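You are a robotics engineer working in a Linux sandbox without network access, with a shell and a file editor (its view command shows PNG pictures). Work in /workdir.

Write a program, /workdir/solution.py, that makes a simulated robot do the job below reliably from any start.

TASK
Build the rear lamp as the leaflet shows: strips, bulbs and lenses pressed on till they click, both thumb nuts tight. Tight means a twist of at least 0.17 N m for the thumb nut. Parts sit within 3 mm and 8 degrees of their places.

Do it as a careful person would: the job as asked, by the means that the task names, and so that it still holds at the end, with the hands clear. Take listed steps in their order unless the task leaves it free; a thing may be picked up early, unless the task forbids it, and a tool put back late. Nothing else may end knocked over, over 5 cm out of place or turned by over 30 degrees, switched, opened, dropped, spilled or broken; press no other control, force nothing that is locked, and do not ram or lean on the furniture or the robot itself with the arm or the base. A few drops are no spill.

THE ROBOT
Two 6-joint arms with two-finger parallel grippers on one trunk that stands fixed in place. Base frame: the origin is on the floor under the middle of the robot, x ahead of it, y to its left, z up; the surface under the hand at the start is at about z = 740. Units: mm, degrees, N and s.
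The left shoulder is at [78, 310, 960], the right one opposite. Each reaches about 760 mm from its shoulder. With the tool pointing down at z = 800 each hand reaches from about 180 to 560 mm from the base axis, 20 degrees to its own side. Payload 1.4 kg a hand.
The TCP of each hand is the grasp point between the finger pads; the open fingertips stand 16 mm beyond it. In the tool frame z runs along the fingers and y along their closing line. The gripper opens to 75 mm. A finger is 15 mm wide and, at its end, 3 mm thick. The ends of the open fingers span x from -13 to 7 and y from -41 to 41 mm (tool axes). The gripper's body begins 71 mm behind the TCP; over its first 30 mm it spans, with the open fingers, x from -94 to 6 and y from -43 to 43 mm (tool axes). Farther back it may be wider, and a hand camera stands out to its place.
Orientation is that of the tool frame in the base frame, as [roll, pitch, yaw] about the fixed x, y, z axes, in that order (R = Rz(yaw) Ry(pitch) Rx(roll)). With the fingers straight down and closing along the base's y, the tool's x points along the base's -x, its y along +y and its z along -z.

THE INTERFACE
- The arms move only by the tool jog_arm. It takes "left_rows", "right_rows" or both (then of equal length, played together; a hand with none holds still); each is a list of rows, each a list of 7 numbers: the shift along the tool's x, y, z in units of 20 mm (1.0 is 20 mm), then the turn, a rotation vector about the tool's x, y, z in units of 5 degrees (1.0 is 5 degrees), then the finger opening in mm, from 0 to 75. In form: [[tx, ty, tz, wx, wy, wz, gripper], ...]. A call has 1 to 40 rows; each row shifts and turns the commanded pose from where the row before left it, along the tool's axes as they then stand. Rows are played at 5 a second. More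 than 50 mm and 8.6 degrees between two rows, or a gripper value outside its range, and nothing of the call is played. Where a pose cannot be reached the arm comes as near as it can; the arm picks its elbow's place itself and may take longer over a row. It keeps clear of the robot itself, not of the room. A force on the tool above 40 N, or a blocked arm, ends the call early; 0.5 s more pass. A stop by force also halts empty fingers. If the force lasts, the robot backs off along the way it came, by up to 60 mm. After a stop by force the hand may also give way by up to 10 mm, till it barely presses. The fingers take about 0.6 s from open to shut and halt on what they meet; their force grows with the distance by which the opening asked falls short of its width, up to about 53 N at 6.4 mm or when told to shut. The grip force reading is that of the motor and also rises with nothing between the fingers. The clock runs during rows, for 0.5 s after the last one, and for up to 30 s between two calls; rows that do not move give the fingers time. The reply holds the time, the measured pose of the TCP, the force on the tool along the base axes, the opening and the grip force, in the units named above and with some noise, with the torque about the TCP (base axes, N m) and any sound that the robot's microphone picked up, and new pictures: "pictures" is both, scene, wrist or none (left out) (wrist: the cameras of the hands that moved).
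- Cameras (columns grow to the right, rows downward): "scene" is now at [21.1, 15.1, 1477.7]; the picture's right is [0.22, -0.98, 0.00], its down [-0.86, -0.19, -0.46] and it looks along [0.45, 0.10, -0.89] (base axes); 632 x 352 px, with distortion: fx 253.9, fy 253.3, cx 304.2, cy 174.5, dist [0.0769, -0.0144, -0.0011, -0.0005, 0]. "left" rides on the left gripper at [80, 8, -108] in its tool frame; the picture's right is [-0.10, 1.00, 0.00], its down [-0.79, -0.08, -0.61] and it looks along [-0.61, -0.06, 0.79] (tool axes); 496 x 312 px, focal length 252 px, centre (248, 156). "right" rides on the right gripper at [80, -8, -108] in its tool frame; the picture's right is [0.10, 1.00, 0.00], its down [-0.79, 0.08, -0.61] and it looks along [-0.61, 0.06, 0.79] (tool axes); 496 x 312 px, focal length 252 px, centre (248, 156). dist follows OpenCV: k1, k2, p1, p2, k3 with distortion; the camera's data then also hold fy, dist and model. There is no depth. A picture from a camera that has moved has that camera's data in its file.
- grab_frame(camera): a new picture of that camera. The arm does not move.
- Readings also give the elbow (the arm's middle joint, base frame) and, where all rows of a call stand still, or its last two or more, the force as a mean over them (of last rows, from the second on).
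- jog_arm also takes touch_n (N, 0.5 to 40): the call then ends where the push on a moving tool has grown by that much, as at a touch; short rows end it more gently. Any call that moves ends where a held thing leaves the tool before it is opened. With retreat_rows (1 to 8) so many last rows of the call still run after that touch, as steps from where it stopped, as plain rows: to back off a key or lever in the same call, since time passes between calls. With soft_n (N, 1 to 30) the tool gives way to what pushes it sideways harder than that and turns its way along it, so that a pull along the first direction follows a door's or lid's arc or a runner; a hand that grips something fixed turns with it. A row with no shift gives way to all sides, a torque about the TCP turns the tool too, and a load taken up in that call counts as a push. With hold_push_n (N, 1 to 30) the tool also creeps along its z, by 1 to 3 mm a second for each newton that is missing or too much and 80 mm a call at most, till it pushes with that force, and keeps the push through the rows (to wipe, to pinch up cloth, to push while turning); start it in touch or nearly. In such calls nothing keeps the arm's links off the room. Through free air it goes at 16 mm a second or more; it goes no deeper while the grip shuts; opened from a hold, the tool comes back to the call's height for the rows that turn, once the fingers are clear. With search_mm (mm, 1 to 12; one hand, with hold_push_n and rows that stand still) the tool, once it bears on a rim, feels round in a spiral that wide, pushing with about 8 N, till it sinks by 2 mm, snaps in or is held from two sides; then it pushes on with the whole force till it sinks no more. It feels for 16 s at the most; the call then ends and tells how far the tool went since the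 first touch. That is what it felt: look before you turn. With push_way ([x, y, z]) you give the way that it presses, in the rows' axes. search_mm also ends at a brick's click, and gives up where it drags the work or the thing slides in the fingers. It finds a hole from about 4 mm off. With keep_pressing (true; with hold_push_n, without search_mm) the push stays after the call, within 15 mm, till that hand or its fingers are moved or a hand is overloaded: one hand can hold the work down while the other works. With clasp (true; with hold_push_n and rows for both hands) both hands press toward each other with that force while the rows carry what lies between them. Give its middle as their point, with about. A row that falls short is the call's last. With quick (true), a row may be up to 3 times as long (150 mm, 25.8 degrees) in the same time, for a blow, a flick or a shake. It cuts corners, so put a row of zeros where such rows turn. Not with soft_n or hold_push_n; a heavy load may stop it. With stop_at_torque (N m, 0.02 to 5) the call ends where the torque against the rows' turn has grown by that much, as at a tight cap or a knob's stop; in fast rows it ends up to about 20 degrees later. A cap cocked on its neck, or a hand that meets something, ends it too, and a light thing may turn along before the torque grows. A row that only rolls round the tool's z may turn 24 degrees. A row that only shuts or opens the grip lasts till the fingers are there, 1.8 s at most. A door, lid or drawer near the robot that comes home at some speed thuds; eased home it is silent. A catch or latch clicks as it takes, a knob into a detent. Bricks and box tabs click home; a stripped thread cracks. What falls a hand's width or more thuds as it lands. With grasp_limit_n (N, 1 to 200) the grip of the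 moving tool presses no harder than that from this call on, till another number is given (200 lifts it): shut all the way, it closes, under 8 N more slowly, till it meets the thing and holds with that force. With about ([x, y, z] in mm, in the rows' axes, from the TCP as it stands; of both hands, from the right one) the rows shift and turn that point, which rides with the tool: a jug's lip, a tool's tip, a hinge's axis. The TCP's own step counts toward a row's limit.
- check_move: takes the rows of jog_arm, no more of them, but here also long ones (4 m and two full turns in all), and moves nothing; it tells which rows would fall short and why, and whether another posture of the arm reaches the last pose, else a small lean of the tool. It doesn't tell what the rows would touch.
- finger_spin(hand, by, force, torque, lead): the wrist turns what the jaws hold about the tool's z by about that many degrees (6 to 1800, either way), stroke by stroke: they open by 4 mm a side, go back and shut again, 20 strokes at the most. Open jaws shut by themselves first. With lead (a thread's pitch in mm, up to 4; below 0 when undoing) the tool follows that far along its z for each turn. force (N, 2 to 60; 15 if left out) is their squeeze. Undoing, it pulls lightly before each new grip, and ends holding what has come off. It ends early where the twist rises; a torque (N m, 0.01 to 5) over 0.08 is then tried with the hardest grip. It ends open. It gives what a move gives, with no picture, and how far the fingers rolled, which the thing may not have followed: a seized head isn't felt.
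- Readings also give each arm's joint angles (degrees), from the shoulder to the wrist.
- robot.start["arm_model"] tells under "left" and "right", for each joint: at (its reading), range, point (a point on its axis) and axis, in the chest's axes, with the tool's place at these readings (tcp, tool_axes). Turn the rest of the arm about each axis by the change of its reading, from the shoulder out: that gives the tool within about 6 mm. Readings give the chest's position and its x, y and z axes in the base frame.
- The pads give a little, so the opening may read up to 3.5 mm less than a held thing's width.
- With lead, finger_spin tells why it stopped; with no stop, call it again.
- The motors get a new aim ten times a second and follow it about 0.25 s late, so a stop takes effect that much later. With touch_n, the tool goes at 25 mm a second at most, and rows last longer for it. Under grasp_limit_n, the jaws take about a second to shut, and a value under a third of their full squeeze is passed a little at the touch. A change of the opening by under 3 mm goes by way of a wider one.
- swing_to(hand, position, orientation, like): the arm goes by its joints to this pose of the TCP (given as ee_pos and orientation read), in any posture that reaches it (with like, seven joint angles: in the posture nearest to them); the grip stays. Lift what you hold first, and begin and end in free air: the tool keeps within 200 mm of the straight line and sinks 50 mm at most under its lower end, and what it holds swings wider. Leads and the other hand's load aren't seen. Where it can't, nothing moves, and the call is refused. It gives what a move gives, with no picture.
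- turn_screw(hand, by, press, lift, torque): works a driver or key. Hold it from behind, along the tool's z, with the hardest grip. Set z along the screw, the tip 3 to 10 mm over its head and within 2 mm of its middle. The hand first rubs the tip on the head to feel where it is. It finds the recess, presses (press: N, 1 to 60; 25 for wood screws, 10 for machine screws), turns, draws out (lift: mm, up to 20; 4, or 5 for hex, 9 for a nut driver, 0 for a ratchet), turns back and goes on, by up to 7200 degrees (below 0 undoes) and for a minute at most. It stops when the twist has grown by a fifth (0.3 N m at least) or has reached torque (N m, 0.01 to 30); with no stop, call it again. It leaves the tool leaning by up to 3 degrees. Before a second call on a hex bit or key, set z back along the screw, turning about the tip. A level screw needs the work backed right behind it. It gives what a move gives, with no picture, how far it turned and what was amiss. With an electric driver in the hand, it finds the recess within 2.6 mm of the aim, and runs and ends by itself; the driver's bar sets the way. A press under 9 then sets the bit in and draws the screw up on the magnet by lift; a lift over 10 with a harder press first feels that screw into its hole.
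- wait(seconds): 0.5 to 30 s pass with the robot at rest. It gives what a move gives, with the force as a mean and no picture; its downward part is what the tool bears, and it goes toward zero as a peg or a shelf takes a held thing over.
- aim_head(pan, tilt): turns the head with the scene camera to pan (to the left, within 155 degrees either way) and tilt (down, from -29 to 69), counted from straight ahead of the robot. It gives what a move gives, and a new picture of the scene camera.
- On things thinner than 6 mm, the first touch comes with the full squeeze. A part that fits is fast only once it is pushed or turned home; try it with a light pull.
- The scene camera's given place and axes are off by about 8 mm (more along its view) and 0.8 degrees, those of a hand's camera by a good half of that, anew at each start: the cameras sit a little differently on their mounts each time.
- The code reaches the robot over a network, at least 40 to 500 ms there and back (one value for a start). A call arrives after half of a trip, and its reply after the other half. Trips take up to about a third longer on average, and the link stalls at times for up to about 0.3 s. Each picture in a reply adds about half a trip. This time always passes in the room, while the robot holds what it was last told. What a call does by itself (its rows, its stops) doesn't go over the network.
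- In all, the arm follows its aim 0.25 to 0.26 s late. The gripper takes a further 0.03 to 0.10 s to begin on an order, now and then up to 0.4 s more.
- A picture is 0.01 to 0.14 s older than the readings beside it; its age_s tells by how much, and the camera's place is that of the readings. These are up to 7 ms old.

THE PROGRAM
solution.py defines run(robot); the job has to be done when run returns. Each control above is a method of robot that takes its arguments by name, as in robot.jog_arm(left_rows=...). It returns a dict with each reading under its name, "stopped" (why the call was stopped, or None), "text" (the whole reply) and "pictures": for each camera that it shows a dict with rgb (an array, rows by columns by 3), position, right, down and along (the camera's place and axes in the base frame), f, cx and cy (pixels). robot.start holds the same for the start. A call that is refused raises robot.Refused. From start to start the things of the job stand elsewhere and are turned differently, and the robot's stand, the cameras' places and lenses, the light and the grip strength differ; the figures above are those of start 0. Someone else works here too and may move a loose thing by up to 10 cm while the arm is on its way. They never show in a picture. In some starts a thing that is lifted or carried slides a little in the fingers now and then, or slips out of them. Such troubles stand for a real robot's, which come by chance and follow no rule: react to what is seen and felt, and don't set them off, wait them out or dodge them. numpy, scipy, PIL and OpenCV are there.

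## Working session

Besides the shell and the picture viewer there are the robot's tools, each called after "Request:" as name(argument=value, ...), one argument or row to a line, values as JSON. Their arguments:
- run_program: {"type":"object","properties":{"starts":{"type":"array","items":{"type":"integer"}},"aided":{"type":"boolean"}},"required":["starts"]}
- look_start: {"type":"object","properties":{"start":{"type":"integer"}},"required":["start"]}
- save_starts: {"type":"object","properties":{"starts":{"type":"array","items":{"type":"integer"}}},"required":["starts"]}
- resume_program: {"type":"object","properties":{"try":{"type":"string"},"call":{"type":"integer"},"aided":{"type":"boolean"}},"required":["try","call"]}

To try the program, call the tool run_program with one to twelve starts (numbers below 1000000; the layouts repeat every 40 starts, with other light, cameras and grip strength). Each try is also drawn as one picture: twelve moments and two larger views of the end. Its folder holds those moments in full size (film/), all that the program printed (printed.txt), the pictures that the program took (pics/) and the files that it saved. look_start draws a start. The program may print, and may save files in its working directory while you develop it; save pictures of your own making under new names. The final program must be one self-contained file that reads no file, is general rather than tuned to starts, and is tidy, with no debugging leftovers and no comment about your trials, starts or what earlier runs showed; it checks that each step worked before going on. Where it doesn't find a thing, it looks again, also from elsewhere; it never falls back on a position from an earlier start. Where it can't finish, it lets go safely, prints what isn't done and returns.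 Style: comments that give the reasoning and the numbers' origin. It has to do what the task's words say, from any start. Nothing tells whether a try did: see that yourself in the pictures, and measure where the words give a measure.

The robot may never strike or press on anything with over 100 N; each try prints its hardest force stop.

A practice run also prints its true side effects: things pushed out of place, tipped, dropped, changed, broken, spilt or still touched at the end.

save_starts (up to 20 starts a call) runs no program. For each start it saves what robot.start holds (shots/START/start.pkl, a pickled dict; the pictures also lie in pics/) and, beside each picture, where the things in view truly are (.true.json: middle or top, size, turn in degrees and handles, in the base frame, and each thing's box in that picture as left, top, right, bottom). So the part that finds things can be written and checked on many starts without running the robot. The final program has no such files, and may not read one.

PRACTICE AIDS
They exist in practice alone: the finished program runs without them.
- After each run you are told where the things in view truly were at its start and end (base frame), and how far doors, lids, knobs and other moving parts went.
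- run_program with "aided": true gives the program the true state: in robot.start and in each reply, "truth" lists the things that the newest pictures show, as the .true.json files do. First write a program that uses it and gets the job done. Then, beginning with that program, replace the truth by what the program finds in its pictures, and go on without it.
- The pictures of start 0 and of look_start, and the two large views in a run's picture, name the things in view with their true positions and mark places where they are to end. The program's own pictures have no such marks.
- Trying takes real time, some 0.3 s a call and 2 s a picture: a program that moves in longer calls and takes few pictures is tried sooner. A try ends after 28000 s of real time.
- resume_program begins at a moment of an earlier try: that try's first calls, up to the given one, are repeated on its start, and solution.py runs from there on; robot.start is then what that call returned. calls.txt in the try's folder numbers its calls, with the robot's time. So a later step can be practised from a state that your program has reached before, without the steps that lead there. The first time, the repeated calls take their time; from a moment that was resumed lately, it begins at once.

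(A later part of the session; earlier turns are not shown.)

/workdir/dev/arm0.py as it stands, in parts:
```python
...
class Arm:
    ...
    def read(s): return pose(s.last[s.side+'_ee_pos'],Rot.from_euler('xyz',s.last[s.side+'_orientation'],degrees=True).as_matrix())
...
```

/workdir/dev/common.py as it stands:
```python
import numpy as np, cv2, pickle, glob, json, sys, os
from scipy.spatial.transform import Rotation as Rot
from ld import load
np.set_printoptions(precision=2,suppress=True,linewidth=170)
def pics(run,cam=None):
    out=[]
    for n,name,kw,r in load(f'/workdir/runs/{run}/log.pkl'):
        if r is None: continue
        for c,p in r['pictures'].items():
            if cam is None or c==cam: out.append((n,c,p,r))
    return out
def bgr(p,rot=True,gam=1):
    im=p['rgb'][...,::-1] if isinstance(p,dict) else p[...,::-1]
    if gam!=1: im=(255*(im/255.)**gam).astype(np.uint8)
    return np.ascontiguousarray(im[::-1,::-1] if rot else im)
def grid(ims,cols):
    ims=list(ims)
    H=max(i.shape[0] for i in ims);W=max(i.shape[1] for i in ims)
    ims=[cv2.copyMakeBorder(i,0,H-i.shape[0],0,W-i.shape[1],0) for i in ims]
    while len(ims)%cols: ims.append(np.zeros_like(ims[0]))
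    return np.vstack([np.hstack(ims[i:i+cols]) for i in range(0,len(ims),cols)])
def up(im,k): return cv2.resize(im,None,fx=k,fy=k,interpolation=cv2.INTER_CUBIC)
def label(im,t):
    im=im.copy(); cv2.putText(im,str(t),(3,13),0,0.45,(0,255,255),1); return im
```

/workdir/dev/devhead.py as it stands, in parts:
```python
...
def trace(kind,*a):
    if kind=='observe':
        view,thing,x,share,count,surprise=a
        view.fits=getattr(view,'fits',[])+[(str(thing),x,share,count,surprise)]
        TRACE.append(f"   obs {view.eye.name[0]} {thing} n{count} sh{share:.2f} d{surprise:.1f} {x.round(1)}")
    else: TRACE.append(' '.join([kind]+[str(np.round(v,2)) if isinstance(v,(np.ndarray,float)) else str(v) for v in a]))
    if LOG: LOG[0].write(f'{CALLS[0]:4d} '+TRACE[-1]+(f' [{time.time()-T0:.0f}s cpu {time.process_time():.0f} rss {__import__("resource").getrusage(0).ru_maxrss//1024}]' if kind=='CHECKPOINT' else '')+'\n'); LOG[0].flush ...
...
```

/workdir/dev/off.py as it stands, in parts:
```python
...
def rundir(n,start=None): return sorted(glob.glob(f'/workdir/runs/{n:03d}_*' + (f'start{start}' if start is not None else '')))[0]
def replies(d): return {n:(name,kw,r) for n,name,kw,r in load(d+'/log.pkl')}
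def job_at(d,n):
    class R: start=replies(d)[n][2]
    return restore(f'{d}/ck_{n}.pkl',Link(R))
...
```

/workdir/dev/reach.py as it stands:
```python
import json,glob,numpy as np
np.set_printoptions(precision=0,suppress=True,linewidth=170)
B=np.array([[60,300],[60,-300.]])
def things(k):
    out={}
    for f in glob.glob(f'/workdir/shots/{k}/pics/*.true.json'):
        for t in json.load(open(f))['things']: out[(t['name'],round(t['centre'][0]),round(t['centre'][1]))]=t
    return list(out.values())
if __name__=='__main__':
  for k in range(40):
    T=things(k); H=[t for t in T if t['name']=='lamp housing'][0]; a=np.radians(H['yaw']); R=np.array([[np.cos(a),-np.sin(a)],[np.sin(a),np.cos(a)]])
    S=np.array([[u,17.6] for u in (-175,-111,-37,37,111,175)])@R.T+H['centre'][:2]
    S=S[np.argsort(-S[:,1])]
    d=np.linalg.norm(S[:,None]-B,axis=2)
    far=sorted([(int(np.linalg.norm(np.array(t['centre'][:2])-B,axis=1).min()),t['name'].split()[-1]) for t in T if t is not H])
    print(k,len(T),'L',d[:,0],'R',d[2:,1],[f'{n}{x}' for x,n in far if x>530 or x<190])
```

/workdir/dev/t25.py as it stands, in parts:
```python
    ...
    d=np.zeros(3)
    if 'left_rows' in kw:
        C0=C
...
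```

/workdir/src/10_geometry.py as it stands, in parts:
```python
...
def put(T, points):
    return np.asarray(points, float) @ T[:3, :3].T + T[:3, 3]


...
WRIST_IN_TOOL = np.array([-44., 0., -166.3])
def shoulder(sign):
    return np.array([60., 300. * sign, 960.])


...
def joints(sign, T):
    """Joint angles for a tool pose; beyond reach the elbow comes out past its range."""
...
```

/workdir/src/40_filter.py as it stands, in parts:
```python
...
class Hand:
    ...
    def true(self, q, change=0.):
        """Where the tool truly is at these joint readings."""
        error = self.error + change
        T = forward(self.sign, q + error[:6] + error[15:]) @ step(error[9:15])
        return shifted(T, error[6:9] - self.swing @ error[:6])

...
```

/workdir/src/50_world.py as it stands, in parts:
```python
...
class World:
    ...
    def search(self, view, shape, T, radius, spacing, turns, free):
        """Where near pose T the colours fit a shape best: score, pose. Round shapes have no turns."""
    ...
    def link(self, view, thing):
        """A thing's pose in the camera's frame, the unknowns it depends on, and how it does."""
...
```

```bash
cd /workdir; cat src/75_search.py src/80_job.py; cat dev/tr.sh dev/ov.py dev/off.py dev/build.py
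```

```text
# ---------------------------------------------------------------- finding things

def covers(camera, places):
    """Which places a hand camera shows with room around them, clear of shut fingers and the plate."""
    x, y, z = put(inv(camera), places).T
    ray = camera[:3, 3] - places
    passes = places + ray * (PLATE[:, 2].max() - TABLE) / ray[:, 2:]
    return (well_seen(camera, places, Hand.RANGE - 25) & (abs(x) < .8 * z) & (y > -.48 * z)
            & ((y < -.2 * z) | (abs(x) > .3 * z)) & (abs(passes[:, :2]) > PLATE.max(0)[:2] + 10).any(1))


class Search:
    def head_view(self, pan):
        view = View(self.link.call("aim_head", pan=float(pan), tilt=62)["pictures"]["scene"])
        robot = [PLATE] + [lump for arm in self.arms for lump in arm_lumps(arm.sign, arm.q)]
        view.paint(view.free, [put(inv(view.given), lump) for lump in robot], 0, 2)
        self.world.develop(view, self.head)
        return view

    def overview(self):
        """Finds housing, table and leaflet with the head's camera."""
        world, shape = self.world, SHAPES["housing", None]
        first = self.link.reply["head pan, tilt"][0]
        for pan in first + np.array([0, 35, -35, 70, -70]):
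            view = self.head_view(pan)
            score, T = world.search(view, shape, pose(470 * along(pan) + TABLE * UP), 340, 14,
                                    range(0, 180, 10), world.unhidden(view, None))
            if score > .5:
                break
        else:
            raise Trouble("the housing isn't in sight")
        view = self.head_view(heading(T[:3, 3]))
        free = world.unhidden(view, None)
        score, T = world.search(view, shape, T, 24, 3, np.r_[-8:9:2, 172:189:2], free)
        world.housing = world.add("housing", None, T)
        world.observe(view, world.housing, free, T, least=.3)
        # The table lies about as the housing does; its y axis points away from the robot.
        yaw = heading(T[:3, 3]) - 90
        T = pose(T[:3, 3], (0, 0, yaw + wrap(heading(T[:3, 0]) - yaw, 180)))
        # Within an arm's reach, the housing is in the table's near half.
        table, T = world.search(view, SHAPES["table", None], T @ pose((0, 130, 0)), 200, 15, range(-12, 13, 3), free)
        world.table = world.add("table", None, T)
        world.observe(view, world.table, free, least=.3)
        world.develop(view, self.head)
        leaflet, T = world.search(view, SHAPES["leaflet", None], world.table.T, 300, 10, range(-12, 13, 3), free)
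        world.leaflet = world.add("leaflet", None, T)
        world.observe(view, world.leaflet, free, least=.1)
        world.discover(view, "bezel", None)
        trace("overview", score, table, leaflet, [(t.T[:2, 3], heading(t.T[:3, 0])) for t in world.things])

    def calibrate(self, arm):
        """Finds the camera's place on the gripper, then the arm's errors from views of the housing."""
        world, housing = self.world, self.world.housing
        self.take_turn(arm)
        views = []
        for opening in (75, 45, 15):    # against the light wall and leaflet the dark fingers show best
            arm.travel(arm.polar(20, 300, 1150, 0, 55), opening, look=True)
            views.append(arm.view())
        arm.mount, share = arm.find_mount(views)
        trace("mount", arm.mount[:3, 3], share)
        way = housing.T[:3, 3] - shoulder(arm.sign)
        azimuth, radius = heading(way), norm(way[:2])
        for aside, short, z, turn, tilt in ((0, 80, 920, 0, 0), (0, 60, 870, 45, 10), (0, 60, 870, -45, 10),
                                            (15 * arm.sign, 120, 880, 0, 25)):
            arm.travel(arm.polar(azimuth + aside, min(radius - short, 400), z, turn, tilt), 15, look=True)
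            view = arm.view()
            doubt = world.doubt(view, housing)
            if doubt[:2].max() > 8:
                free = world.unhidden(view, housing, [])
                _, T = world.search(view, housing.shape, housing.T, min(4 * doubt[:2].max() + 6, 70), 3,
                                    np.arange(-4, 5) * max(.7 * doubt[5], 1), free)
                world.observe(view, housing, free, T)
            else:
                world.scan(view, thorough=True)
        trace("errors", arm.error[:9])

    def places(self):
        """Where on the table a part could lie within the arms' reach."""
        world = self.world
        places = put(world.table.T, grid(*(np.arange(12 - half, half, 25) for half in TABLE_HALF), [0]))
        reach = np.min([norm((places - shoulder(arm.sign))[:, :2], axis=1) for arm in self.arms], 0)
        x, y, _ = put(inv(world.leaflet.T), places).T
        return places[(reach < 780) & ((y < 0) | (abs(x) > LEAFLET_HALF[0]))
                      & (distance(world.housing, places + 3 * UP) > 0)]

    def survey(self, arm, places, done, least):
        """Looks these places over, each time from where most of what is still unseen shows.

        It ends when done() or when no view is left that is worth least places.
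        """
        poses = [arm.polar(azimuth, radius, 930, turn, tilt) for azimuth in range(-100, 121, 15)
                 for radius in (220, 320, 420) for turn in (-50, 0, 50) for tilt in (0, 20)]
        sights = np.array([covers(T @ arm.mount, places) for T in poses])
        worth = np.ones(len(places))
        while not done():
            doubtful = sum(norm(places - thing.T[:3, 3], axis=1) < 25 for thing in self.world.loose() if thing.belief < 2)
            gains = sights @ (worth + 30 * doubtful * worth)
            order = (-gains / [800 + apart(T, arm.pose) for T in poses]).argsort()
            room = Room(self.world, arm, alone=True)
            best = next((i for i in order if gains[i] >= least and joint_room(arm.aim(poses[i])) > 5
                         and room.clearance(arm.aim(poses[i]), 15) > 30), None)
            if best is None:
                return
            self.take_turn(arm)
            arm.travel(poses[best], 15, look=True)
            self.world.scan(arm.view(), thorough=True)
            trace("surveyed", gains[best], poses[best][:3, 3])
            worth[sights[best]] *= .2
            sights[best] = False

    def missing(self):
        """The sorts of parts of which too few have been seen twice."""
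        things = [(thing.kind, thing.colour) for thing in self.world.things if thing.belief >= 2 or thing.on]
        return [sort for sort, (number, _, _) in EVIDENT.items() if things.count(sort) < number and sort[0] != "rack"]

    def take_stock(self):
        """Calibrates each arm and lets it look over its side of the table."""
        places = self.places()
        reach = [norm(places - shoulder(arm.sign), axis=1) for arm in self.arms]
        for arm, own, other in zip(self.arms, reach, reach[::-1]):
            self.calibrate(arm)
            self.survey(arm, places[own < other + 40], lambda: not self.missing(), 25)
        for arm in self.arms[::-1]:
            self.survey(arm, places, lambda: not self.missing(), 6)

    def find(self, kind, colour, seat):
        """A loose part of this sort; if none is known, it is sought, first near where one went missing."""
        world = self.world

        def known():
            return [thing for thing in world.loose() if (thing.kind, thing.colour) == (kind, colour)]

        def done():
            return world.count(kind, colour) >= EVIDENT[kind, colour][0]

        places = self.places()
        if not done() and (kind, colour) in world.last_seen:
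            spot = world.last_seen.pop((kind, colour))
            for arm in sorted(self.arms, key=lambda arm: norm(spot - shoulder(arm.sign))):
                self.survey(arm, places[norm(places - spot, axis=1) < 140], done, 4)
        for arm in self.arms:
            self.survey(arm, places, known, 3)
        if not known():
            raise Trouble(f"no {colour or 'more'} {kind} is to be seen")
        return min(known(), key=lambda thing: (thing.belief < 2, apart(thing.T, world.housing.T @ seat)))


# ---------------------------------------------------------------- the job

def on_housing(place, height=0.):
    return pose((*place, DECK + height))


# The leaflet's steps in their order: kind, colour, and the seat in the housing's frame.
# The bezel rests on the lenses' flanges, the nuts on the bezel.
STEPS = ([("strip", None, on_housing(place)) for place in FRAMES]
         + [("cup", None, on_housing(place)) for place in SOCKETS]
         + [(kind, colour, on_housing(place)) for kind in ("bulb", "lens") for place, colour in zip(SOCKETS, LIGHTS)]
         + [("bezel", None, on_housing((0, SOCKETS[0][1]), 3.2))]
         + [("nut", None, on_housing(place, 11.8)) for place in STUDS])
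THREAD = 6      # a nut slides onto its stud till it is this far above its seat


class Job(Handling, Tightening, Search):
    def __init__(self, robot):
        self.link, self.world, self.head = Link(robot), World(), Head()
        self.world.filter.add(self.head, Head.SIGMAS)
        self.arms = left, right = [Arm(name, self.link, self.world) for name in ("left", "right")]
        left.other, right.other = right, left
        self.steps = list(STEPS)    # what is still to do
        self.idle = {}

    def free_hands(self):
        """After a trouble: sets down what a hand still holds, and draws the fingers back from the work."""
        for arm in self.arms:
            if arm.held:
                part = arm.held
                arm.line(arm.near(raised(arm.pose, 25)), mm=8)
                planner = Planner(self.world, self.arms, part)
                self.set_down(arm, planner.relay([(0, arm, inv(part.T))], self.world.housing.T, planner.holds)[2])
            elif arm.pose[2, 3] < TABLE + 100:
                arm.play([], arm.asked or arm.opening + 12, still=3)
                arm.line(arm.near(backed(arm.pose, 50)), mm=10)

    def persist(self, action, *arguments, tries=7):
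        """Does a step, anew after each trouble."""
        for left in reversed(range(tries)):
            try:
                self.free_hands() if left < tries - 1 else None
                return action(*arguments)
            except Trouble as trouble:
                print(f"{trouble}{'; trying again' if left else ''}")
                trace("TROUBLE", trouble)
                if not left:
                    raise

    def fit(self, kind, colour, seat):
        part = self.find(kind, colour, seat)
        self.insert(*self.bring(part, seat))
        return part

    def build(self):
        if not self.world.housing:
            for arm in self.arms:
                arm.play(between(arm.sign, arm.q, arm.aim(arm.home), 45, 8))
            self.overview()
            self.persist(self.take_stock)
            trace('things', [(str(t), t.belief, t.T[:3, 3].round().tolist()) for t in self.world.loose()], self.missing())
            checkpoint(self, "begun")
        while self.steps:
            kind, colour, seat = self.steps[0]
            part = self.persist(self.fit, kind, colour, raised(seat, THREAD * (kind == "nut")))
            if kind == "nut":
                self.persist(self.tighten, part, seat, bool(self.idle) or not ALTERNATE(self), tries=3)
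                if len(self.idle) == 2 and ALTERNATE(self):
                    self.persist(self.tighten, next(iter(self.idle)), STEPS[-2][2], True, tries=3)
            self.steps.pop(0)
            checkpoint(self, f"{part} on")

    def withdraw(self):
        self.free_hands()
        for arm in self.arms:
            arm.travel(arm.home)


def run(robot):
    job = getjob(robot)
    try:
        job.build()
        probe(job)
    except Trouble as trouble:
        print(f"Giving up: {trouble}.")
    try:
        job.persist(job.withdraw, tries=3)
    except Trouble:
        print("The hands couldn't be drawn clear.")
    if job.steps:
        print("Not done:", ", ".join(f"{colour} {kind}" if colour else kind for kind, colour, _ in job.steps))
    else:
        print("The lamp is built.")
#!/bin/bash
# tr.sh RUN START FROM TO [grep pattern]
awk -v a=$3 -v b=$4 '$1>=a && $1<=b' runs/$(printf %03d $1)_start$2/trace.txt | grep -E "${5:-.}" | sed -E 's/ (Mz|g)=[-0-9.]+//g; s/jog_arm //; s/ +/ /g' | cut -c1-${W:-200}
# ov.py RUN START CK call call ... : overlay of the world at checkpoint CK on the pictures of these calls
exec(open('/workdir/dev/off.py').read())
run,start,ck,*calls=map(int,sys.argv[1:])
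d=rundir(run,start); R=replies(d); job=job_at(d,ck); ims=[]
for n in calls:
    r=R[n][2]
    for name in r['pictures']:
        if name=='scene': continue
        arm=job.arms[name=='right']
        im=overlay(job,arm,r,k=2); im=cv2.resize(im,(640,403),interpolation=cv2.INTER_AREA)
        cv2.putText(im,f"{n} age {r['pictures'][name].get('age_s')}",(4,14),0,.5,(0,255,255),1); ims.append(im)
while len(ims)%2: ims.append(0*ims[0])
cv2.imwrite('/workdir/v/a.png',np.vstack([np.hstack(ims[i:i+2]) for i in range(0,len(ims),2)]))
# offline access to a run: the built solution.py, a checkpoint and the log
import sys; sys.path.insert(0,'/workdir/dev')
exec(compile(open('/workdir/solution.py').read(),'/workdir/solution.py','exec'))
from common import pics,bgr,up,label,load,json,glob
from common import grid as montage
def rundir(n,start=None): return sorted(glob.glob(f'/workdir/runs/{n:03d}_*' + (f'start{start}' if start is not None else '')))[0]
def replies(d): return {n:(name,kw,r) for n,name,kw,r in load(d+'/log.pkl')}
def job_at(d,n):
    class R: start=replies(d)[n][2]
    return restore(f'{d}/ck_{n}.pkl',Link(R))
def canvas(view,k=2,gam=.7): return up(bgr(view.rgb.astype(np.uint8),False,gam),k)
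def dots(im,u,k=2,col=(0,255,0),r=12):
    for p in np.clip(u,-50,2000): cv2.circle(im,tuple(np.round(((p+.5)*k-.5)*16).astype(int).tolist()),r,col,-1,cv2.LINE_AA,4)
    return im
def overlay(job,arm,r,things=None,k=2,crop=None):
    v=View(r['pictures'][arm.name]); job.link.reply=r; v.joints=arm.q; v.opening=arm.opening; v.eye=arm
    im=cv2.resize(canvas(v,1,.7),None,fx=k,fy=k,interpolation=cv2.INTER_CUBIC)
    for t in things or job.world.things:
        if t.kind in('table',): continue
        M=inv(arm.camera(v))@t.pose
        dots(im,v.outline(t.shape,M,v.free)[1],k,(0,255,0) if t.on is not arm else (255,255,0),int(6*k))
    if crop is not None:
        c=v.pixels(put(inv(arm.mount),(0,0,16))).round().astype(int); a,b=crop
        im=im[max(0,k*(c[1]-b)):k*(c[1]+b),max(0,k*(c[0]-a)):k*(c[0]+a)]
    return im
import sys,glob
parts=[open(f).read() for f in sorted(glob.glob('/workdir/src/[0-9]*.py'))]
extra=[open(f'/workdir/{f}').read() for f in ['dev/devhead.py','dev/devtail.py']+[a for a in sys.argv[1:] if a.endswith('.py')]]
sets='\n'.join(a for a in sys.argv[1:] if '=' in a)
src=''.join(parts)+'\n'+'\n'.join(extra)+'\n'+sets+'\n'
compile(src,'solution.py','exec'); open('/workdir/solution.py','w').write(src); print('built',src.count('\n'))
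```

```bash
cd /workdir; cat dev/devhead.py dev/devtail.py dev/ed.py; sed -n 1,40p runs/031_start127/calls.txt | cut -c1-150
```

```text
# ---- development only
import pickle, os, time, sys
np.set_printoptions(precision=2,suppress=True,linewidth=170,legacy='1.25')
TRACE=[]; T0=time.time()
def trace(kind,*a):
    if kind=='observe':
        view,thing,x,share,count,surprise=a
        view.fits=getattr(view,'fits',[])+[(str(thing),x,share,count,surprise)]
        TRACE.append(f"   obs {view.eye.name[0]} {thing} n{count} sh{share:.2f} d{surprise:.1f} {x.round(1)}")
    else: TRACE.append(' '.join([kind]+[str(np.round(v,2)) if isinstance(v,(np.ndarray,float)) else str(v) for v in a]))
    if LOG: LOG[0].write(f'{CALLS[0]:4d} '+TRACE[-1]+(f' [{time.time()-T0:.0f}s cpu {time.process_time():.0f} rss {__import__("resource").getrusage(0).ru_maxrss//1024}]' if kind=='CHECKPOINT' else '')+'\n'); LOG[0].flush()
LOG=[]; CALLS=[0]
# ---- development only: logging and checkpoints
class Logged:
    def __init__(s,robot):
        s._r=robot; s.start=robot.start; s.Refused=robot.Refused
        s._f=open('log.pkl','wb'); s._put('start',{},robot.start); LOG.append(open('trace.txt','w'))
    def _put(s,name,kw,r):
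        pickle.dump((CALLS[0],name,kw,r),s._f); s._f.flush()
    def __getattr__(s,name):
        fn=getattr(s._r,name)
        def call(**kw):
            r=fn(**kw); CALLS[0]+=1; s._put(name,kw,r)
            odd=[l for l in r['text'].split('\n') if not l.startswith(('left_','right_','chest','head','t:','stops so far','hardest press')) and 'allow a turn' not in l]
            side='right' if 'right_rows' in kw or kw.get('hand')=='right' else 'left'
            opts={k:(round(v,2) if isinstance(v,float) else v) for k,v in kw.items() if not k.endswith('rows') and k!='pictures'}
            trace(f"{name} {side[0]} {len(kw.get(side+'_rows',[]))} {opts or ''} t={r.get('t')} p={r.get(side+'_ee_pos')} F={r.get(side+'_mean force',r.get(side+'_force'))} Mz={(r.get(side+'_wrist_torque') or [0,0,0])[2]} o={r.get(side+'_opening')} g={r.get(side+'_grip_force')}",*odd)
            return r
        return call
class _P(pickle.Pickler):
    def persistent_id(s,o):
        if isinstance(o,type) and globals().get(o.__name__) is o: return ('c',o.__name__)
        if isinstance(o,Shape):
            for k,v in SHAPES.items():
                if v is o: return ('s',k)
        if isinstance(o,Link): return ('l',)
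        if isinstance(o,View): return ('v',)
class _U(pickle.Unpickler):
    def persistent_load(s,p): return globals()[p[1]] if p[0]=='c' else SHAPES[p[1]] if p[0]=='s' else s.link if p[0]=='l' else None
def checkpoint(job,name=''):
    with open(f'ck_{CALLS[0]}.pkl','wb') as f: _P(f).dump(job)
    trace('CHECKPOINT',name)
def restore(path,link):
    with open(path,'rb') as f:
        u=_U(f); u.link=link; CALLS[0]=int(path.split('_')[-1][:-4]); return u.load()
def true_pose(t):
    return pose((*t['centre'][:2],t['centre'][2]-t['size'][2]/2),(0,0,t['yaw']))
def compare(job,part,seat):
    """estimated against true pose of a held part, relative to its seat"""
    checkpoint(job,f'{part} over')
    tr=job.link.reply.get('truth') or []
    H=[t for t in tr if t['name']=='lamp housing']
    if H: job.trueH=pose((*H[0]['centre'][:2],TABLE),(0,0,H[0]['yaw']))
    if not hasattr(job,'trueH'): return
    H=job.trueH
    if abs(wrap(heading(H[:3,0])-heading(job.world.housing.T[:3,0])))>90: H=H@spin(180)
    E=inv(job.world.housing.T)@part.pose
    C=[inv(H)@true_pose(t) for t in tr if t['name'].endswith(part.kind)]
    if not C: return
    T=min(C,key=lambda T:norm(T[:3,3]-E[:3,3])); mid=put(E,(0,0,KINDS[part.kind].top/2))-UP*KINDS[part.kind].top/2
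    if norm(T[:3,3]-E[:3,3])<20: trace('COMPARE',str(part),mid-T[:3,3],0. if part.round else wrap(heading(E[:3,0])-heading(T[:3,0]),180))
def sub(f,a,b,n=1):
    f='/workdir/src/'+f if '/' not in f else f
    s=open(f).read(); assert s.count(a)>=1,(f,a); open(f,'w').write(s.replace(a,b,n))
def cut(f,a,b,new):
    """replace from the text a up to (not including) the text b"""
    f='/workdir/src/'+f if '/' not in f else f
    s=open(f).read(); i=s.index(a); j=s.index(b,i) if b else len(s); open(f,'w').write(s[:i]+new+s[j:])
1 2.9 s jog_arm
2 4.7 s jog_arm
3 7.0 s jog_arm
4 7.4 s grab_frame
5 7.8 s grab_frame
6 8.2 s grab_frame
7 8.6 s grab_frame
8 10.4 s wait
9 10.6 s grab_frame
10 12.0 s wait
11 15.4 s jog_arm
12 17.6 s grab_frame
13 18.5 s grab_frame
14 18.8 s grab_frame
15 19.2 s grab_frame
16 21.0 s wait
17 21.2 s grab_frame
18 22.6 s wait
19 26.1 s jog_arm
20 26.5 s grab_frame
21 26.8 s grab_frame
22 27.2 s grab_frame
23 27.6 s grab_frame
24 29.4 s wait
25 29.6 s grab_frame
26 31.1 s wait
27 38.5 s jog_arm
28 39.0 s grab_frame
29 39.4 s grab_frame
30 39.7 s grab_frame
31 40.1 s grab_frame
32 42.0 s wait
33 42.3 s grab_frame
34 43.6 s wait
35 48.0 s jog_arm
36 48.4 s grab_frame
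37 48.8 s grab_frame
38 49.2 s grab_frame
39 49.6 s grab_frame
40 51.5 s wait
```

```bash
cd /workdir; cat > /tmp/a.py <<'E'
exec(open('/workdir/dev/off.py').read())
R=replies(rundir(31,127))
for n in (11,19,27,51,59,67):
    name,kw,r=R[n]
    print(n,name,len(kw.get('left_rows',[])),r['text'][:700].replace('\n',' | '))
    print()
E
python /tmp/a.py
```

```text
11 jog_arm 11 t: 15.4 | left_ee_pos: [520.4, 623.8, 862.7] | left_orientation: [179.9, 21.5, -144.7] | left_force: [-12.4, -8.6, -3.3] | left_wrist_torque: [0.03, -0.02, 0.04] | left_opening: 15.2 | left_grip_force: 0.1 | left_joint angles: [-35.1, 70.9, 0.0, 20.1, 67.5, 90.2, 0.2] | left_elbow: [281.2, 454.9, 1046.1] | right_ee_pos: [290.3, -298.4, 1000.2] | right_orientation: [180.0, 9.8, 180.0] | right_force: [0.4, 0.1, 0.5] | right_wrist_torque: [-0.01, 0.01, -0.02] | right_opening: 74.9 | right_grip_force: 0.0 | right_joint angles: [0.4, -8.4, 0.0, 106.8, 71.7, 90.1, 0.3] | right_elbow: [42.0, -299.9, 1220.9] | left joints allow a turn about the tool's z of: [120.0, -120.0] | chest position: [0.0, -0.1, 959.9] | chest axes: [[1.0, 0.0, 0

19 jog_arm 11 t: 26.1 | left_ee_pos: [288.7, 459.6, 855.8] | left_orientation: [179.9, 12.8, -145.5] | left_force: [1.5, 1.2, 0.5] | left_wrist_torque: [-0.03, 0.03, -0.01] | left_opening: 15.2 | left_grip_force: 0.0 | left_joint angles: [-34.8, 6.1, 0.0, 126.7, 34.3, 90.1, -0.3] | left_elbow: [99.9, 327.9, 1222.2] | right_ee_pos: [290.1, -298.9, 1000.1] | right_orientation: [-180.0, 9.8, 179.9] | right_force: [0.7, 0.0, 1.3] | right_wrist_torque: [0.0, 0.01, 0.01] | right_opening: 74.9 | right_grip_force: 0.1 | right_joint angles: [0.2, -8.4, 0.0, 106.9, 71.7, 90.1, 0.3] | right_elbow: [41.0, -300.0, 1221.1] | left joints allow a turn about the tool's z of: [120.0, -120.0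] | chest position: [0.0, -0.1, 959.9] | chest axes: [[1.0, 0.0, 0.0], 

27 jog_arm 24 t: 38.5 | left_ee_pos: [494.2, 602.0, 794.3] | left_orientation: [179.5, 11.8, -145.1] | left_force: [3.6, 2.8, -0.4] | left_wrist_torque: [-0.02, -0.03, 0.02] | left_opening: 15.2 | left_grip_force: 0.2 | left_joint angles: [-34.7, 71.6, 0.0, 33.3, 63.3, 90.5, 0.2] | left_elbow: [281.9, 454.1, 1043.2] | right_ee_pos: [289.9, -299.2, 999.9] | right_orientation: [-180.0, 9.8, 179.9] | right_force: [1.5, 0.6, 0.1] | right_wrist_torque: [0.02, 0.03, -0.02] | right_opening: 74.9 | right_grip_force: 0.0 | right_joint angles: [0.2, -8.4, 0.0, 106.9, 71.7, 90.1, 0.3] | right_elbow: [41.0, -300.0, 1221.1] | left joints allow a turn about the tool's z of: [120.0, -120.0] | chest position: [-0.1, -0.2, 959.9] | chest axes: [[1.0, 0.0, 0.0

51 jog_arm 6 t: 61.8 | left_ee_pos: [519.3, 620.8, 863.0] | left_orientation: [-180.0, 21.4, -145.0] | left_force: [-5.1, -3.2, -0.2] | left_wrist_torque: [0.05, -0.05, 0.03] | left_opening: 15.2 | left_grip_force: 0.0 | left_joint angles: [-34.9, 68.3, 0.0, 25.1, 65.2, 90.1, 0.1] | left_elbow: [278.1, 451.9, 1057.1] | right_ee_pos: [289.8, -299.2, 999.9] | right_orientation: [-180.0, 9.8, 179.9] | right_force: [0.6, 0.6, 0.5] | right_wrist_torque: [-0.03, 0.0, -0.01] | right_opening: 74.9 | right_grip_force: 0.0 | right_joint angles: [0.2, -8.5, 0.0, 107.0, 71.7, 90.0, 0.3] | right_elbow: [41.0, -300.0, 1221.1] | left joints allow a turn about the tool's z of: [120.0, -120.0] | chest position: [0.0, -0.1, 959.9] | chest axes: [[1.0, 0.0, 0.

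59 jog_arm 2 t: 68.5 | left_ee_pos: [486.8, 598.5, 775.8] | left_orientation: [179.8, 9.3, -145.1] | left_force: [4.6, 3.2, -1.3] | left_wrist_torque: [-0.05, 0.04, 0.01] | left_opening: 15.2 | left_grip_force: 0.2 | left_joint angles: [-34.9, 73.7, 0.0, 33.4, 63.6, 90.2, 0.0] | left_elbow: [284.1, 456.0, 1034.0] | right_ee_pos: [289.7, -299.4, 999.8] | right_orientation: [-180.0, 9.8, 179.9] | right_force: [0.7, 0.3, 0.5] | right_wrist_torque: [-0.02, -0.02, 0.02] | right_opening: 74.9 | right_grip_force: 0.0 | right_joint angles: [0.2, -8.5, 0.0, 107.0, 71.7, 90.1, 0.3] | right_elbow: [41.0, -300.0, 1221.1] | left joints allow a turn about the tool's z of: [120.0, -120.0] | chest position: [0.0, -0.1, 959.9] | chest axes: [[1.0, 0.0, 0.0],

67 jog_arm 4 t: 75.0 | left_ee_pos: [493.8, 602.3, 799.1] | left_orientation: [179.8, 12.0, -145.2] | left_force: [4.1, 2.3, 0.6] | left_wrist_torque: [0.01, -0.01, 0.02] | left_opening: 15.2 | left_grip_force: 0.1 | left_joint angles: [-34.8, 70.9, 0.0, 33.5, 63.5, 90.2, 0.0] | left_elbow: [280.9, 453.8, 1045.9] | right_ee_pos: [289.7, -299.4, 999.8] | right_orientation: [-180.0, 9.8, 179.9] | right_force: [0.2, 0.5, -0.9] | right_wrist_torque: [0.03, 0.02, 0.01] | right_opening: 74.9 | right_grip_force: 0.0 | right_joint angles: [0.2, -8.5, 0.0, 107.0, 71.7, 90.1, 0.3] | right_elbow: [41.0, -300.0, 1221.1] | left joints allow a turn about the tool's z of: [120.0, -120.0] | chest position: [-0.1, -0.2, 959.9] | chest axes: [[1.0, 0.0, 0.000
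```

```bash
cd /workdir; for d in runs/029_*; do echo $d $(grep -h "errors" $d/trace.txt | cut -c6-90 | tr -s ' '); done; cat > /tmp/a.py <<'E'
exec(open('/workdir/dev/off.py').read())
R=replies(rundir(31,127))
for n in (11,16,18,19,24,27,51,56,58,59,67):
    name,kw,r=R[n]
    odd=[l for l in r['text'].split('\n') if not l.startswith(('left_','right_','chest','head','t:')) and 'allow a turn' not in l]
    print(n,name,r.get('t'),r.get('left_joint angles'),r.get('left_force'),odd)
E
python /tmp/a.py
```

```text
runs/029_start123
runs/029_start124 errors [-0.34 0.21 0.55 -3.14 -0.13 2.6 1.23 0.23 0.56] errors [ 0.74 -0.48 0.45 -4.24 1.73 1.17 1.5 1.4 -1.84]
runs/029_start127 errors [ 0.02 -0.1 1.81 6.63 -0.96 0.77 -1.03 -0.92 0.78] errors [-0.28 0.34 0.61 -1.27 0.14 3.04 -3.97 -6.67 0.14]
runs/029_start130 errors [ 0.46 -0.08 0.49 -0.08 2.27 -1.66 0.97 -0.24 1.76] errors [ 0.87 1.32 0.09 -1.54 2.87 4.37 0.98 -2.22 -0.88]
runs/029_start139 errors [-0.09 0. 0.15 1.1 1.35 -3.91 4.17 -2.61 1.92] errors [ 0.3 0.49 1.04 1.71 0.89 2.4 2.98 -3.76 1.65]
runs/029_start145 errors [ 0.07 -0.34 0.94 3.63 -1.11 1.14 2.35 4.07 2.24] errors [ 0.73 -1.22 -1.28 2.1 3.85 1.37 2.53 -1.39 -2.47]
runs/029_start147 errors [-0.03 0.27 0.17 2.61 -0.28 -1.15 2.73 -0.43 0.37] errors [-0.05 0.41 0.23 -1.4 -0.02 1.15 0.27 -0.9 -0.67]
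runs/029_start148
runs/029_start156 errors [-1.45 0.11 1.05 -0.39 -1.39 -3.74 -1.16 -1.03 1.72] errors [ 0.96 0.65 1.46 1.93 1.57 -0.22 1.2 -4.65 -0.17]
runs/029_start159 errors [ 0.41 -0.29 1.06 1.17 -1.41 -2.58 2.92 2.18 1.77] errors [-0.02 1.53 0.06 -0.36 1. -0.03 -0.29 -0.52 -0.08]
11 jog_arm 15.4 [-35.1, 70.9, 0.0, 20.1, 67.5, 90.2, 0.2] [-12.4, -8.6, -3.3] ['stops so far: 1', 'stopped in row 11 (left hand): the arm was blocked; the commanded pose is now the measured one']
16 wait 21.0 [-35.0, 70.1, 0.0, 32.9, 61.1, 90.4, 0.2] [-5.9, -5.0, 1.3] ['stops so far: 1']
18 wait 22.6 [-35.0, 70.1, 0.0, 32.9, 61.1, 90.4, 0.2] [-5.9, -4.5, 0.1] ['stops so far: 1']
19 jog_arm 26.1 [-34.8, 6.1, 0.0, 126.7, 34.3, 90.1, -0.3] [1.5, 1.2, 0.5] ['stops so far: 2', 'stopped in row 11 (left hand): the arm was blocked; the commanded pose is now the measured one']
24 wait 29.4 [-34.8, 6.2, 0.0, 126.9, 34.0, 90.1, -0.2] [1.6, 0.9, 0.7] ['stops so far: 2']
27 jog_arm 38.5 [-34.7, 71.6, 0.0, 33.3, 63.3, 90.5, 0.2] [3.6, 2.8, -0.4] ['stops so far: 3, the hardest at 40 N', 'stopped in row 24 (left hand): the force on the tool passed its limit at 40 N (the readings are from after the stop); the commanded pose is now the measured one']
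51 jog_arm 61.8 [-34.9, 68.3, 0.0, 25.1, 65.2, 90.1, 0.1] [-5.1, -3.2, -0.2] ['stops so far: 3, the hardest at 40 N']
56 wait 64.8 [-34.8, 70.8, 0.0, 33.0, 62.4, 90.1, 0.1] [-30.4, -20.6, -8.6] ['stops so far: 4, the hardest at 40 N', 'stopped (left hand): the force on the tool passed its limit at 40 N (the readings are from after the stop); the commanded pose is now the measured one']
58 wait 66.9 [-34.8, 71.1, 0.0, 33.7, 63.1, 90.3, 0.1] [6.2, 4.6, -0.4] ['stops so far: 4, the hardest at 40 N']
59 jog_arm 68.5 [-34.9, 73.7, 0.0, 33.4, 63.6, 90.2, 0.0] [4.6, 3.2, -1.3] ['stops so far: 5, the hardest at 40 N', 'stopped in row 2 (left hand): the force on the tool passed its limit at 40 N (the readings are from after the stop); the commanded pose is now the measured one']
67 jog_arm 75.0 [-34.8, 70.9, 0.0, 33.5, 63.5, 90.2, 0.0] [4.1, 2.3, 0.6] ['stops so far: 6, the hardest at 40 N', 'stopped in row 3 (left hand): the force on the tool passed its limit at 40 N (the readings are from after the stop); the commanded pose is now the measured one']
```

```bash
cd /workdir; ls runs/031_start127 runs/031_start127/film; cat > /tmp/a.py <<'E'
exec(open('/workdir/dev/off.py').read())
R=replies(rundir(31,127))
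ims=[]
for n in (11,12,13,14,17,51,52,53,54,55,57,59):
    name,kw,r=R[n]
    im=cv2.resize(r['pictures']['left']['rgb'][...,::-1].copy(),(400,252)); cv2.putText(im,f"{n} {np.round(r['pictures']['left']['position'])}",(4,14),0,.5,(0,255,255),1); ims.append(im)
cv2.imwrite('/workdir/v/a.png',np.vstack([np.hstack(ims[i:i+4]) for i in range(0,12,4)]))
E
python /tmp/a.py
```

```text
runs/031_start127:
calls.txt
film
film.png
log.pkl
pics
printed.txt
solution.py
trace.txt

runs/031_start127/film:
00_0s.png
01_7s.png
02_21s.png
03_26s.png
04_44s.png
05_49s.png
06_62s.png
07_67s.png
08_78s.png
09_85s.png
10_96s.png
11_101s.png
```

View /workdir/v/a.png

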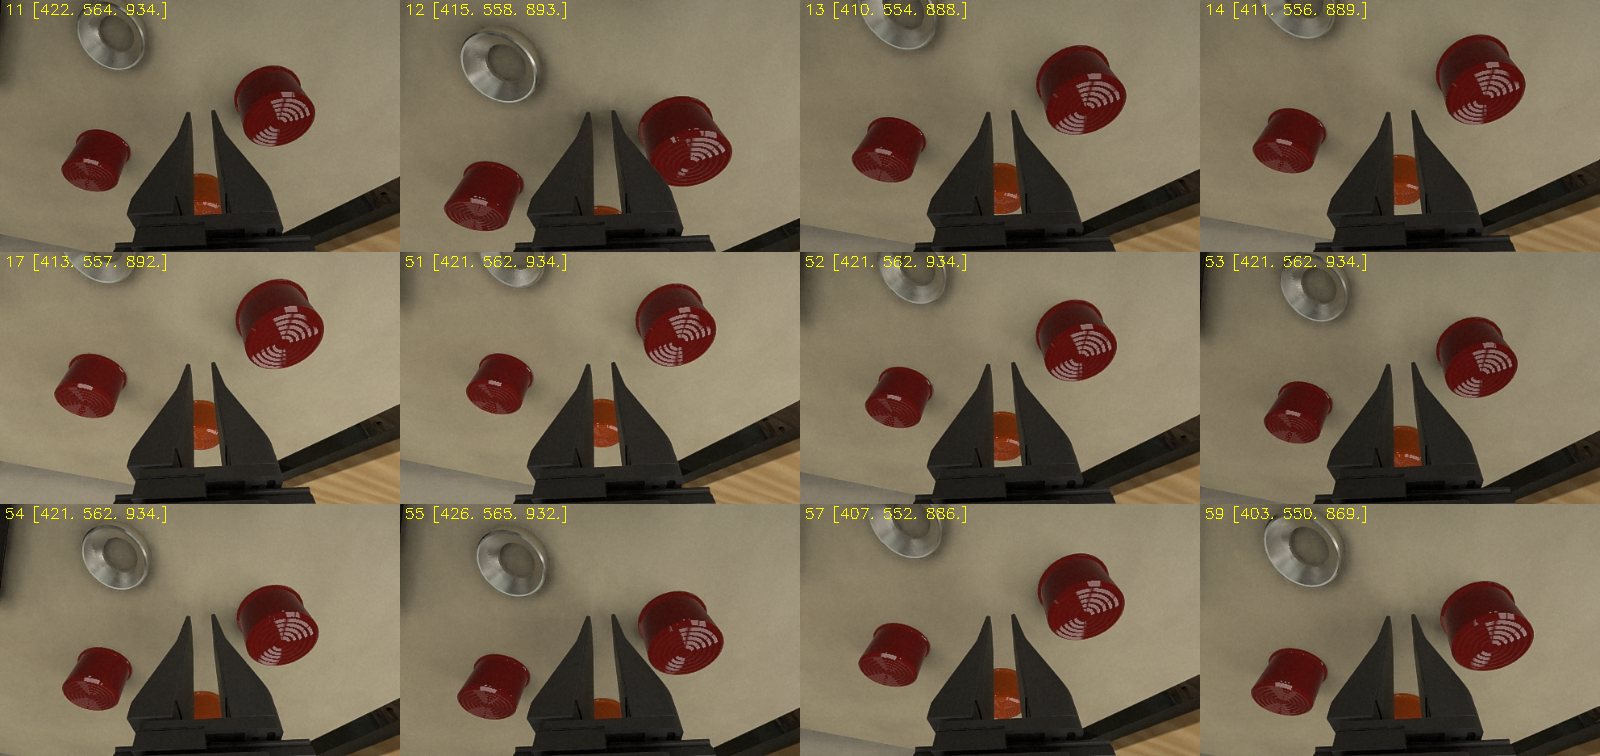

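```bash
cd /workdir; ls runs/029_start127/*.pkl | tr '\n' ' '; cat > /tmp/a.py <<'E'
exec(open('/workdir/dev/off.py').read())
import re
for st in (127,145):
    d=rundir(29,st); R=replies(d)
    cks=sorted(int(f.split('_')[-1][:-4]) for f in glob.glob(d+'/ck_*.pkl'))
    job=job_at(d,cks[-1])
    tr={}
    for l in open(d+'/trace.txt'):
        n=int(l[:4]); tr.setdefault(n,[]).append(l)
    print(st)
    c=0
    for n,(name,kw,r) in R.items():
        if name!='jog_arm': continue
        arm=job.arms['right_rows' in kw]; job.link.reply=r
        q=arm.q; T=arm.true(q)
        w=put(T,WRIST_IN_TOOL)-shoulder(arm.sign); qt=joints(arm.sign,T)
        if qt[2]<45 or q[2]<40:
            obs=[re.search(r'sh([\d.]+) d([\d.]+)',l).groups() for l in tr.get(n,[]) if ' obs ' in l]
            c+=1
            if c<26: print(n,arm.name[0],'read',q[2].round(),'true',qt[2].round(),'STOP' if r['stopped'] else '',obs[:3])
E
python /tmp/a.py
```

```text
runs/029_start127/ck_36.pkl runs/029_start127/ck_45.pkl runs/029_start127/ck_52.pkl runs/029_start127/ck_60.pkl runs/029_start127/ck_67.pkl runs/029_start127/log.pkl 127
53 l read 49.0 true 26.0  [('0.57', '0.5'), ('1.00', '5.9'), ('0.71', '2.1')]
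54 l read 48.0 true 14.0  [('0.79', '1.1'), ('1.00', '3.9'), ('0.65', '1.6')]
55 l read 48.0 true 16.0  []
56 l read 48.0 true 17.0  []
57 l read 47.0 true 14.0  []
58 l read 45.0 true 14.0  []
68 l read 44.0 true 14.0  [('0.10', '1.1')]
69 l read 43.0 true 14.0  []
70 l read 40.0 true 14.0  []
73 l read 28.0 true 14.0 STOP []
74 l read 32.0 true 14.0 STOP []
75 l read 31.0 true 14.0 STOP []
76 l read 29.0 true 14.0 STOP []
77 l read 31.0 true 14.0 STOP []
78 l read 31.0 true 14.0 STOP []
145
86 l read 33.0 true 14.0  [('0.85', '0.4'), ('0.80', '3.3'), ('0.83', '1.6')]
89 l read 53.0 true 42.0  []
90 l read 52.0 true 41.0  []
91 l read 51.0 true 40.0  []
99 l read 38.0 true 14.0  [('0.00', '0.0'), ('0.76', '11.7'), ('0.55', '4.1')]
100 l read 35.0 true 14.0  [('0.00', '0.0'), ('1.00', '6.6'), ('0.87', '2.9')]
101 l read 37.0 true 14.0  []
102 l read 37.0 true 14.0  []
103 l read 34.0 true 14.0  []
104 l read 32.0 true 14.0  []
132 l read 28.0 true 14.0  [('0.85', '2.3'), ('1.00', '6.9'), ('0.63', '3.5')]
133 l read 33.0 true 20.0  [('0.00', '0.0'), ('1.00', '4.4'), ('0.57', '1.8')]
134 l read 37.0 true 28.0  []
135 l read 38.0 true 29.0  []
136 l read 37.0 true 28.0  []
137 l read 33.0 true 19.0  []
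150 l read 31.0 true 14.0  [('0.00', '0.0'), ('0.68', '2.0'), ('0.57', '0.2')]
155 l read 33.0 true 14.0  [('0.00', '0.0'), ('0.70', '5.0'), ('0.94', '6.1')]
160 l read 33.0 true 14.0  [('0.00', '0.0'), ('0.78', '5.7'), ('0.91', '5.0')]
163 l read 46.0 true 39.0  []
164 l read 47.0 true 40.0  []
165 l read 46.0 true 39.0  []
166 l read 50.0 true 44.0  []
178 l read 32.0 true 14.0  [('0.00', '0.0')]
182 l read 33.0 true 14.0  [('0.00', '0.0'), ('0.84', '10.1'), ('0.62', '0.3')]
```

```bash
cd /workdir; cat dev/t43.py dev/mock.py; grep -n "joint_room" src/*
```

```text
from mock import *
for k in map(int,sys.argv[1:]):
    job=mock(k); w=job.world; out=[]; t0=time.time()
    for kind,colour,seat in SEATS:
        c=[t for t in w.loose() if (t.kind,t.colour)==(kind,colour)]
        if not c:
            part=w.add(kind,colour,seat)
        else:
            goal=w.housing.T@seat; part=min(c,key=lambda t:apart(t.T,goal))
            p=Planner(w,job.arms,part); way=p.direct(part.pose,goal)
            r=int(min(norm((part.T[:3,3]-shoulder(a.sign))[:2]) for a in job.arms))
            if way: out.append(f'{kind[:2]}{way[1].name[0].upper()}{180-lean(way[2]):.0f}')
            else:
                try:
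                    if not p.holds(part.pose):
                        d=p.drag()
                        if not d: raise Trouble
                        out.append(f'{{{kind} {r} {d[0].name[0]} t{180-lean(d[1]):.0f} nip{(d[1]@NIP)[:3,3].round()} turn{gap(part.T,d[2])[5]:.0f} by{apart(d[2],d[3]):.0f}}}'); part.T=d[3]
                    if not p.direct(part.pose,goal): a,h,T=p.relay(p.holds(part.pose),goal,lambda T:p.direct(T,goal)); out.append(f'({kind[:2]}{r}{a.name[0].upper()}{180-lean(h):.0f})')
                except Trouble: out.append(f'<<{kind} {r} {len(p.holds(part.pose))}>>')
        part.on,part.T=w.housing,seat
        if kind=='nut':
            try: a,hs=job.stroke(part,raised(seat,-6)); out.append(f'[{a.name[0]}{len(hs)} {180-lean(hs[0]):.0f}]')
            except Trouble: out.append('<<stroke>>')
    print(k,' '.join(out),f'{time.time()-t0:.0f}s',flush=True)
# a world from the saved truth, and arms that are where they are told
from off import *
from reach import things
NAMES={'lamp housing':('housing',None),'reflector cup':('cup',None),'bezel':('bezel',None),'thumb nut':('nut',None),'reflex strip':('strip',None),'clear lens':('lens','white')}
def sort_of(n):
    if n in NAMES: return NAMES[n]
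    c,k=n.split()[0],n.split()[-1]
    return (k,c) if k in('bulb','lens') else None
class FakeRobot:
    start={'text':'','pictures':{}}
def setq(arm,q,o=40):
    from scipy.spatial.transform import Rotation
    T=forward(arm.sign,q); r=arm.link.reply
    r[arm.name+'_ee_pos']=T[:3,3]; r[arm.name+'_orientation']=Rotation.from_matrix(T[:3,:3]).as_euler('xyz',degrees=True); r[arm.name+'_opening']=o
def mock(k):
    R=FakeRobot(); R.start={'text':'','pictures':{}}
    for n,s in(('left',1),('right',-1)):
        R.start.update({n+'_ee_pos':[300,300*s,960],n+'_orientation':[180,0,180],n+'_opening':40})
    job=Job(R); w=job.world
    for a in job.arms: setq(a,a.aim(a.home)); a.sent=a.q
    T=things(k); H=[t for t in T if t['name']=='lamp housing'][0]
    w.housing=w.add('housing',None,pose((*H['centre'][:2],TABLE),(0,0,H['yaw'])))
    L=pickle.load(open('/workdir/dev/layouts.pkl','rb'))[k]
    w.table=w.add('table',None,L['table']); w.table.T[2,3]=TABLE; w.table.T[:3,:3]=rot((0,0,heading(L['table'][:3,0]))); w.leaflet=w.add('leaflet',None,L['leaflet'])
    for t in T:
        s=sort_of(t['name'])
        if s and s[0]!='housing':
            P=true_pose(t); P[2,3]=TABLE+(6 if P[2,3]>744 else 0)
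            if all(apart(P,o.T)>5 or o.kind!=s[0] for o in w.things): w.add(*s,P).belief=4
    for a,b,P in L['more']:
        if w.count(a,b)<EVIDENT[a,b][0]: w.add(a,b,pose((*P[:2,3],TABLE),(0,0,heading(P[:3,0])))).belief=4
    return job
TABLE_OFF=(0,94,0)
if __name__=='__main__':
    j=job_at(rundir(23),288); w=j.world
    print(gap(w.housing.T,w.table.T),gap(w.housing.T,w.leaflet.T))
    for k in range(40):
        w=mock(k).world; print(k,len(w.loose()),[(s,w.count(*s)) for s in EVIDENT if w.count(*s)!=EVIDENT[s][0] and s[0]!='rack'],gap(w.table.T,w.leaflet.T)[[0,1,5]].round(),end=' | ')
src/10_geometry.py:133:def joint_room(q):
src/60_arm.py:81:            if joint_room(self.aim(shifted(T, by * inwards))) > 1:
src/65_planning.py:83:        room = min(map(joint_room, readings))
src/75_search.py:102:            best = next((i for i in order if gains[i] >= least and joint_room(arm.aim(poses[i])) > 5
```

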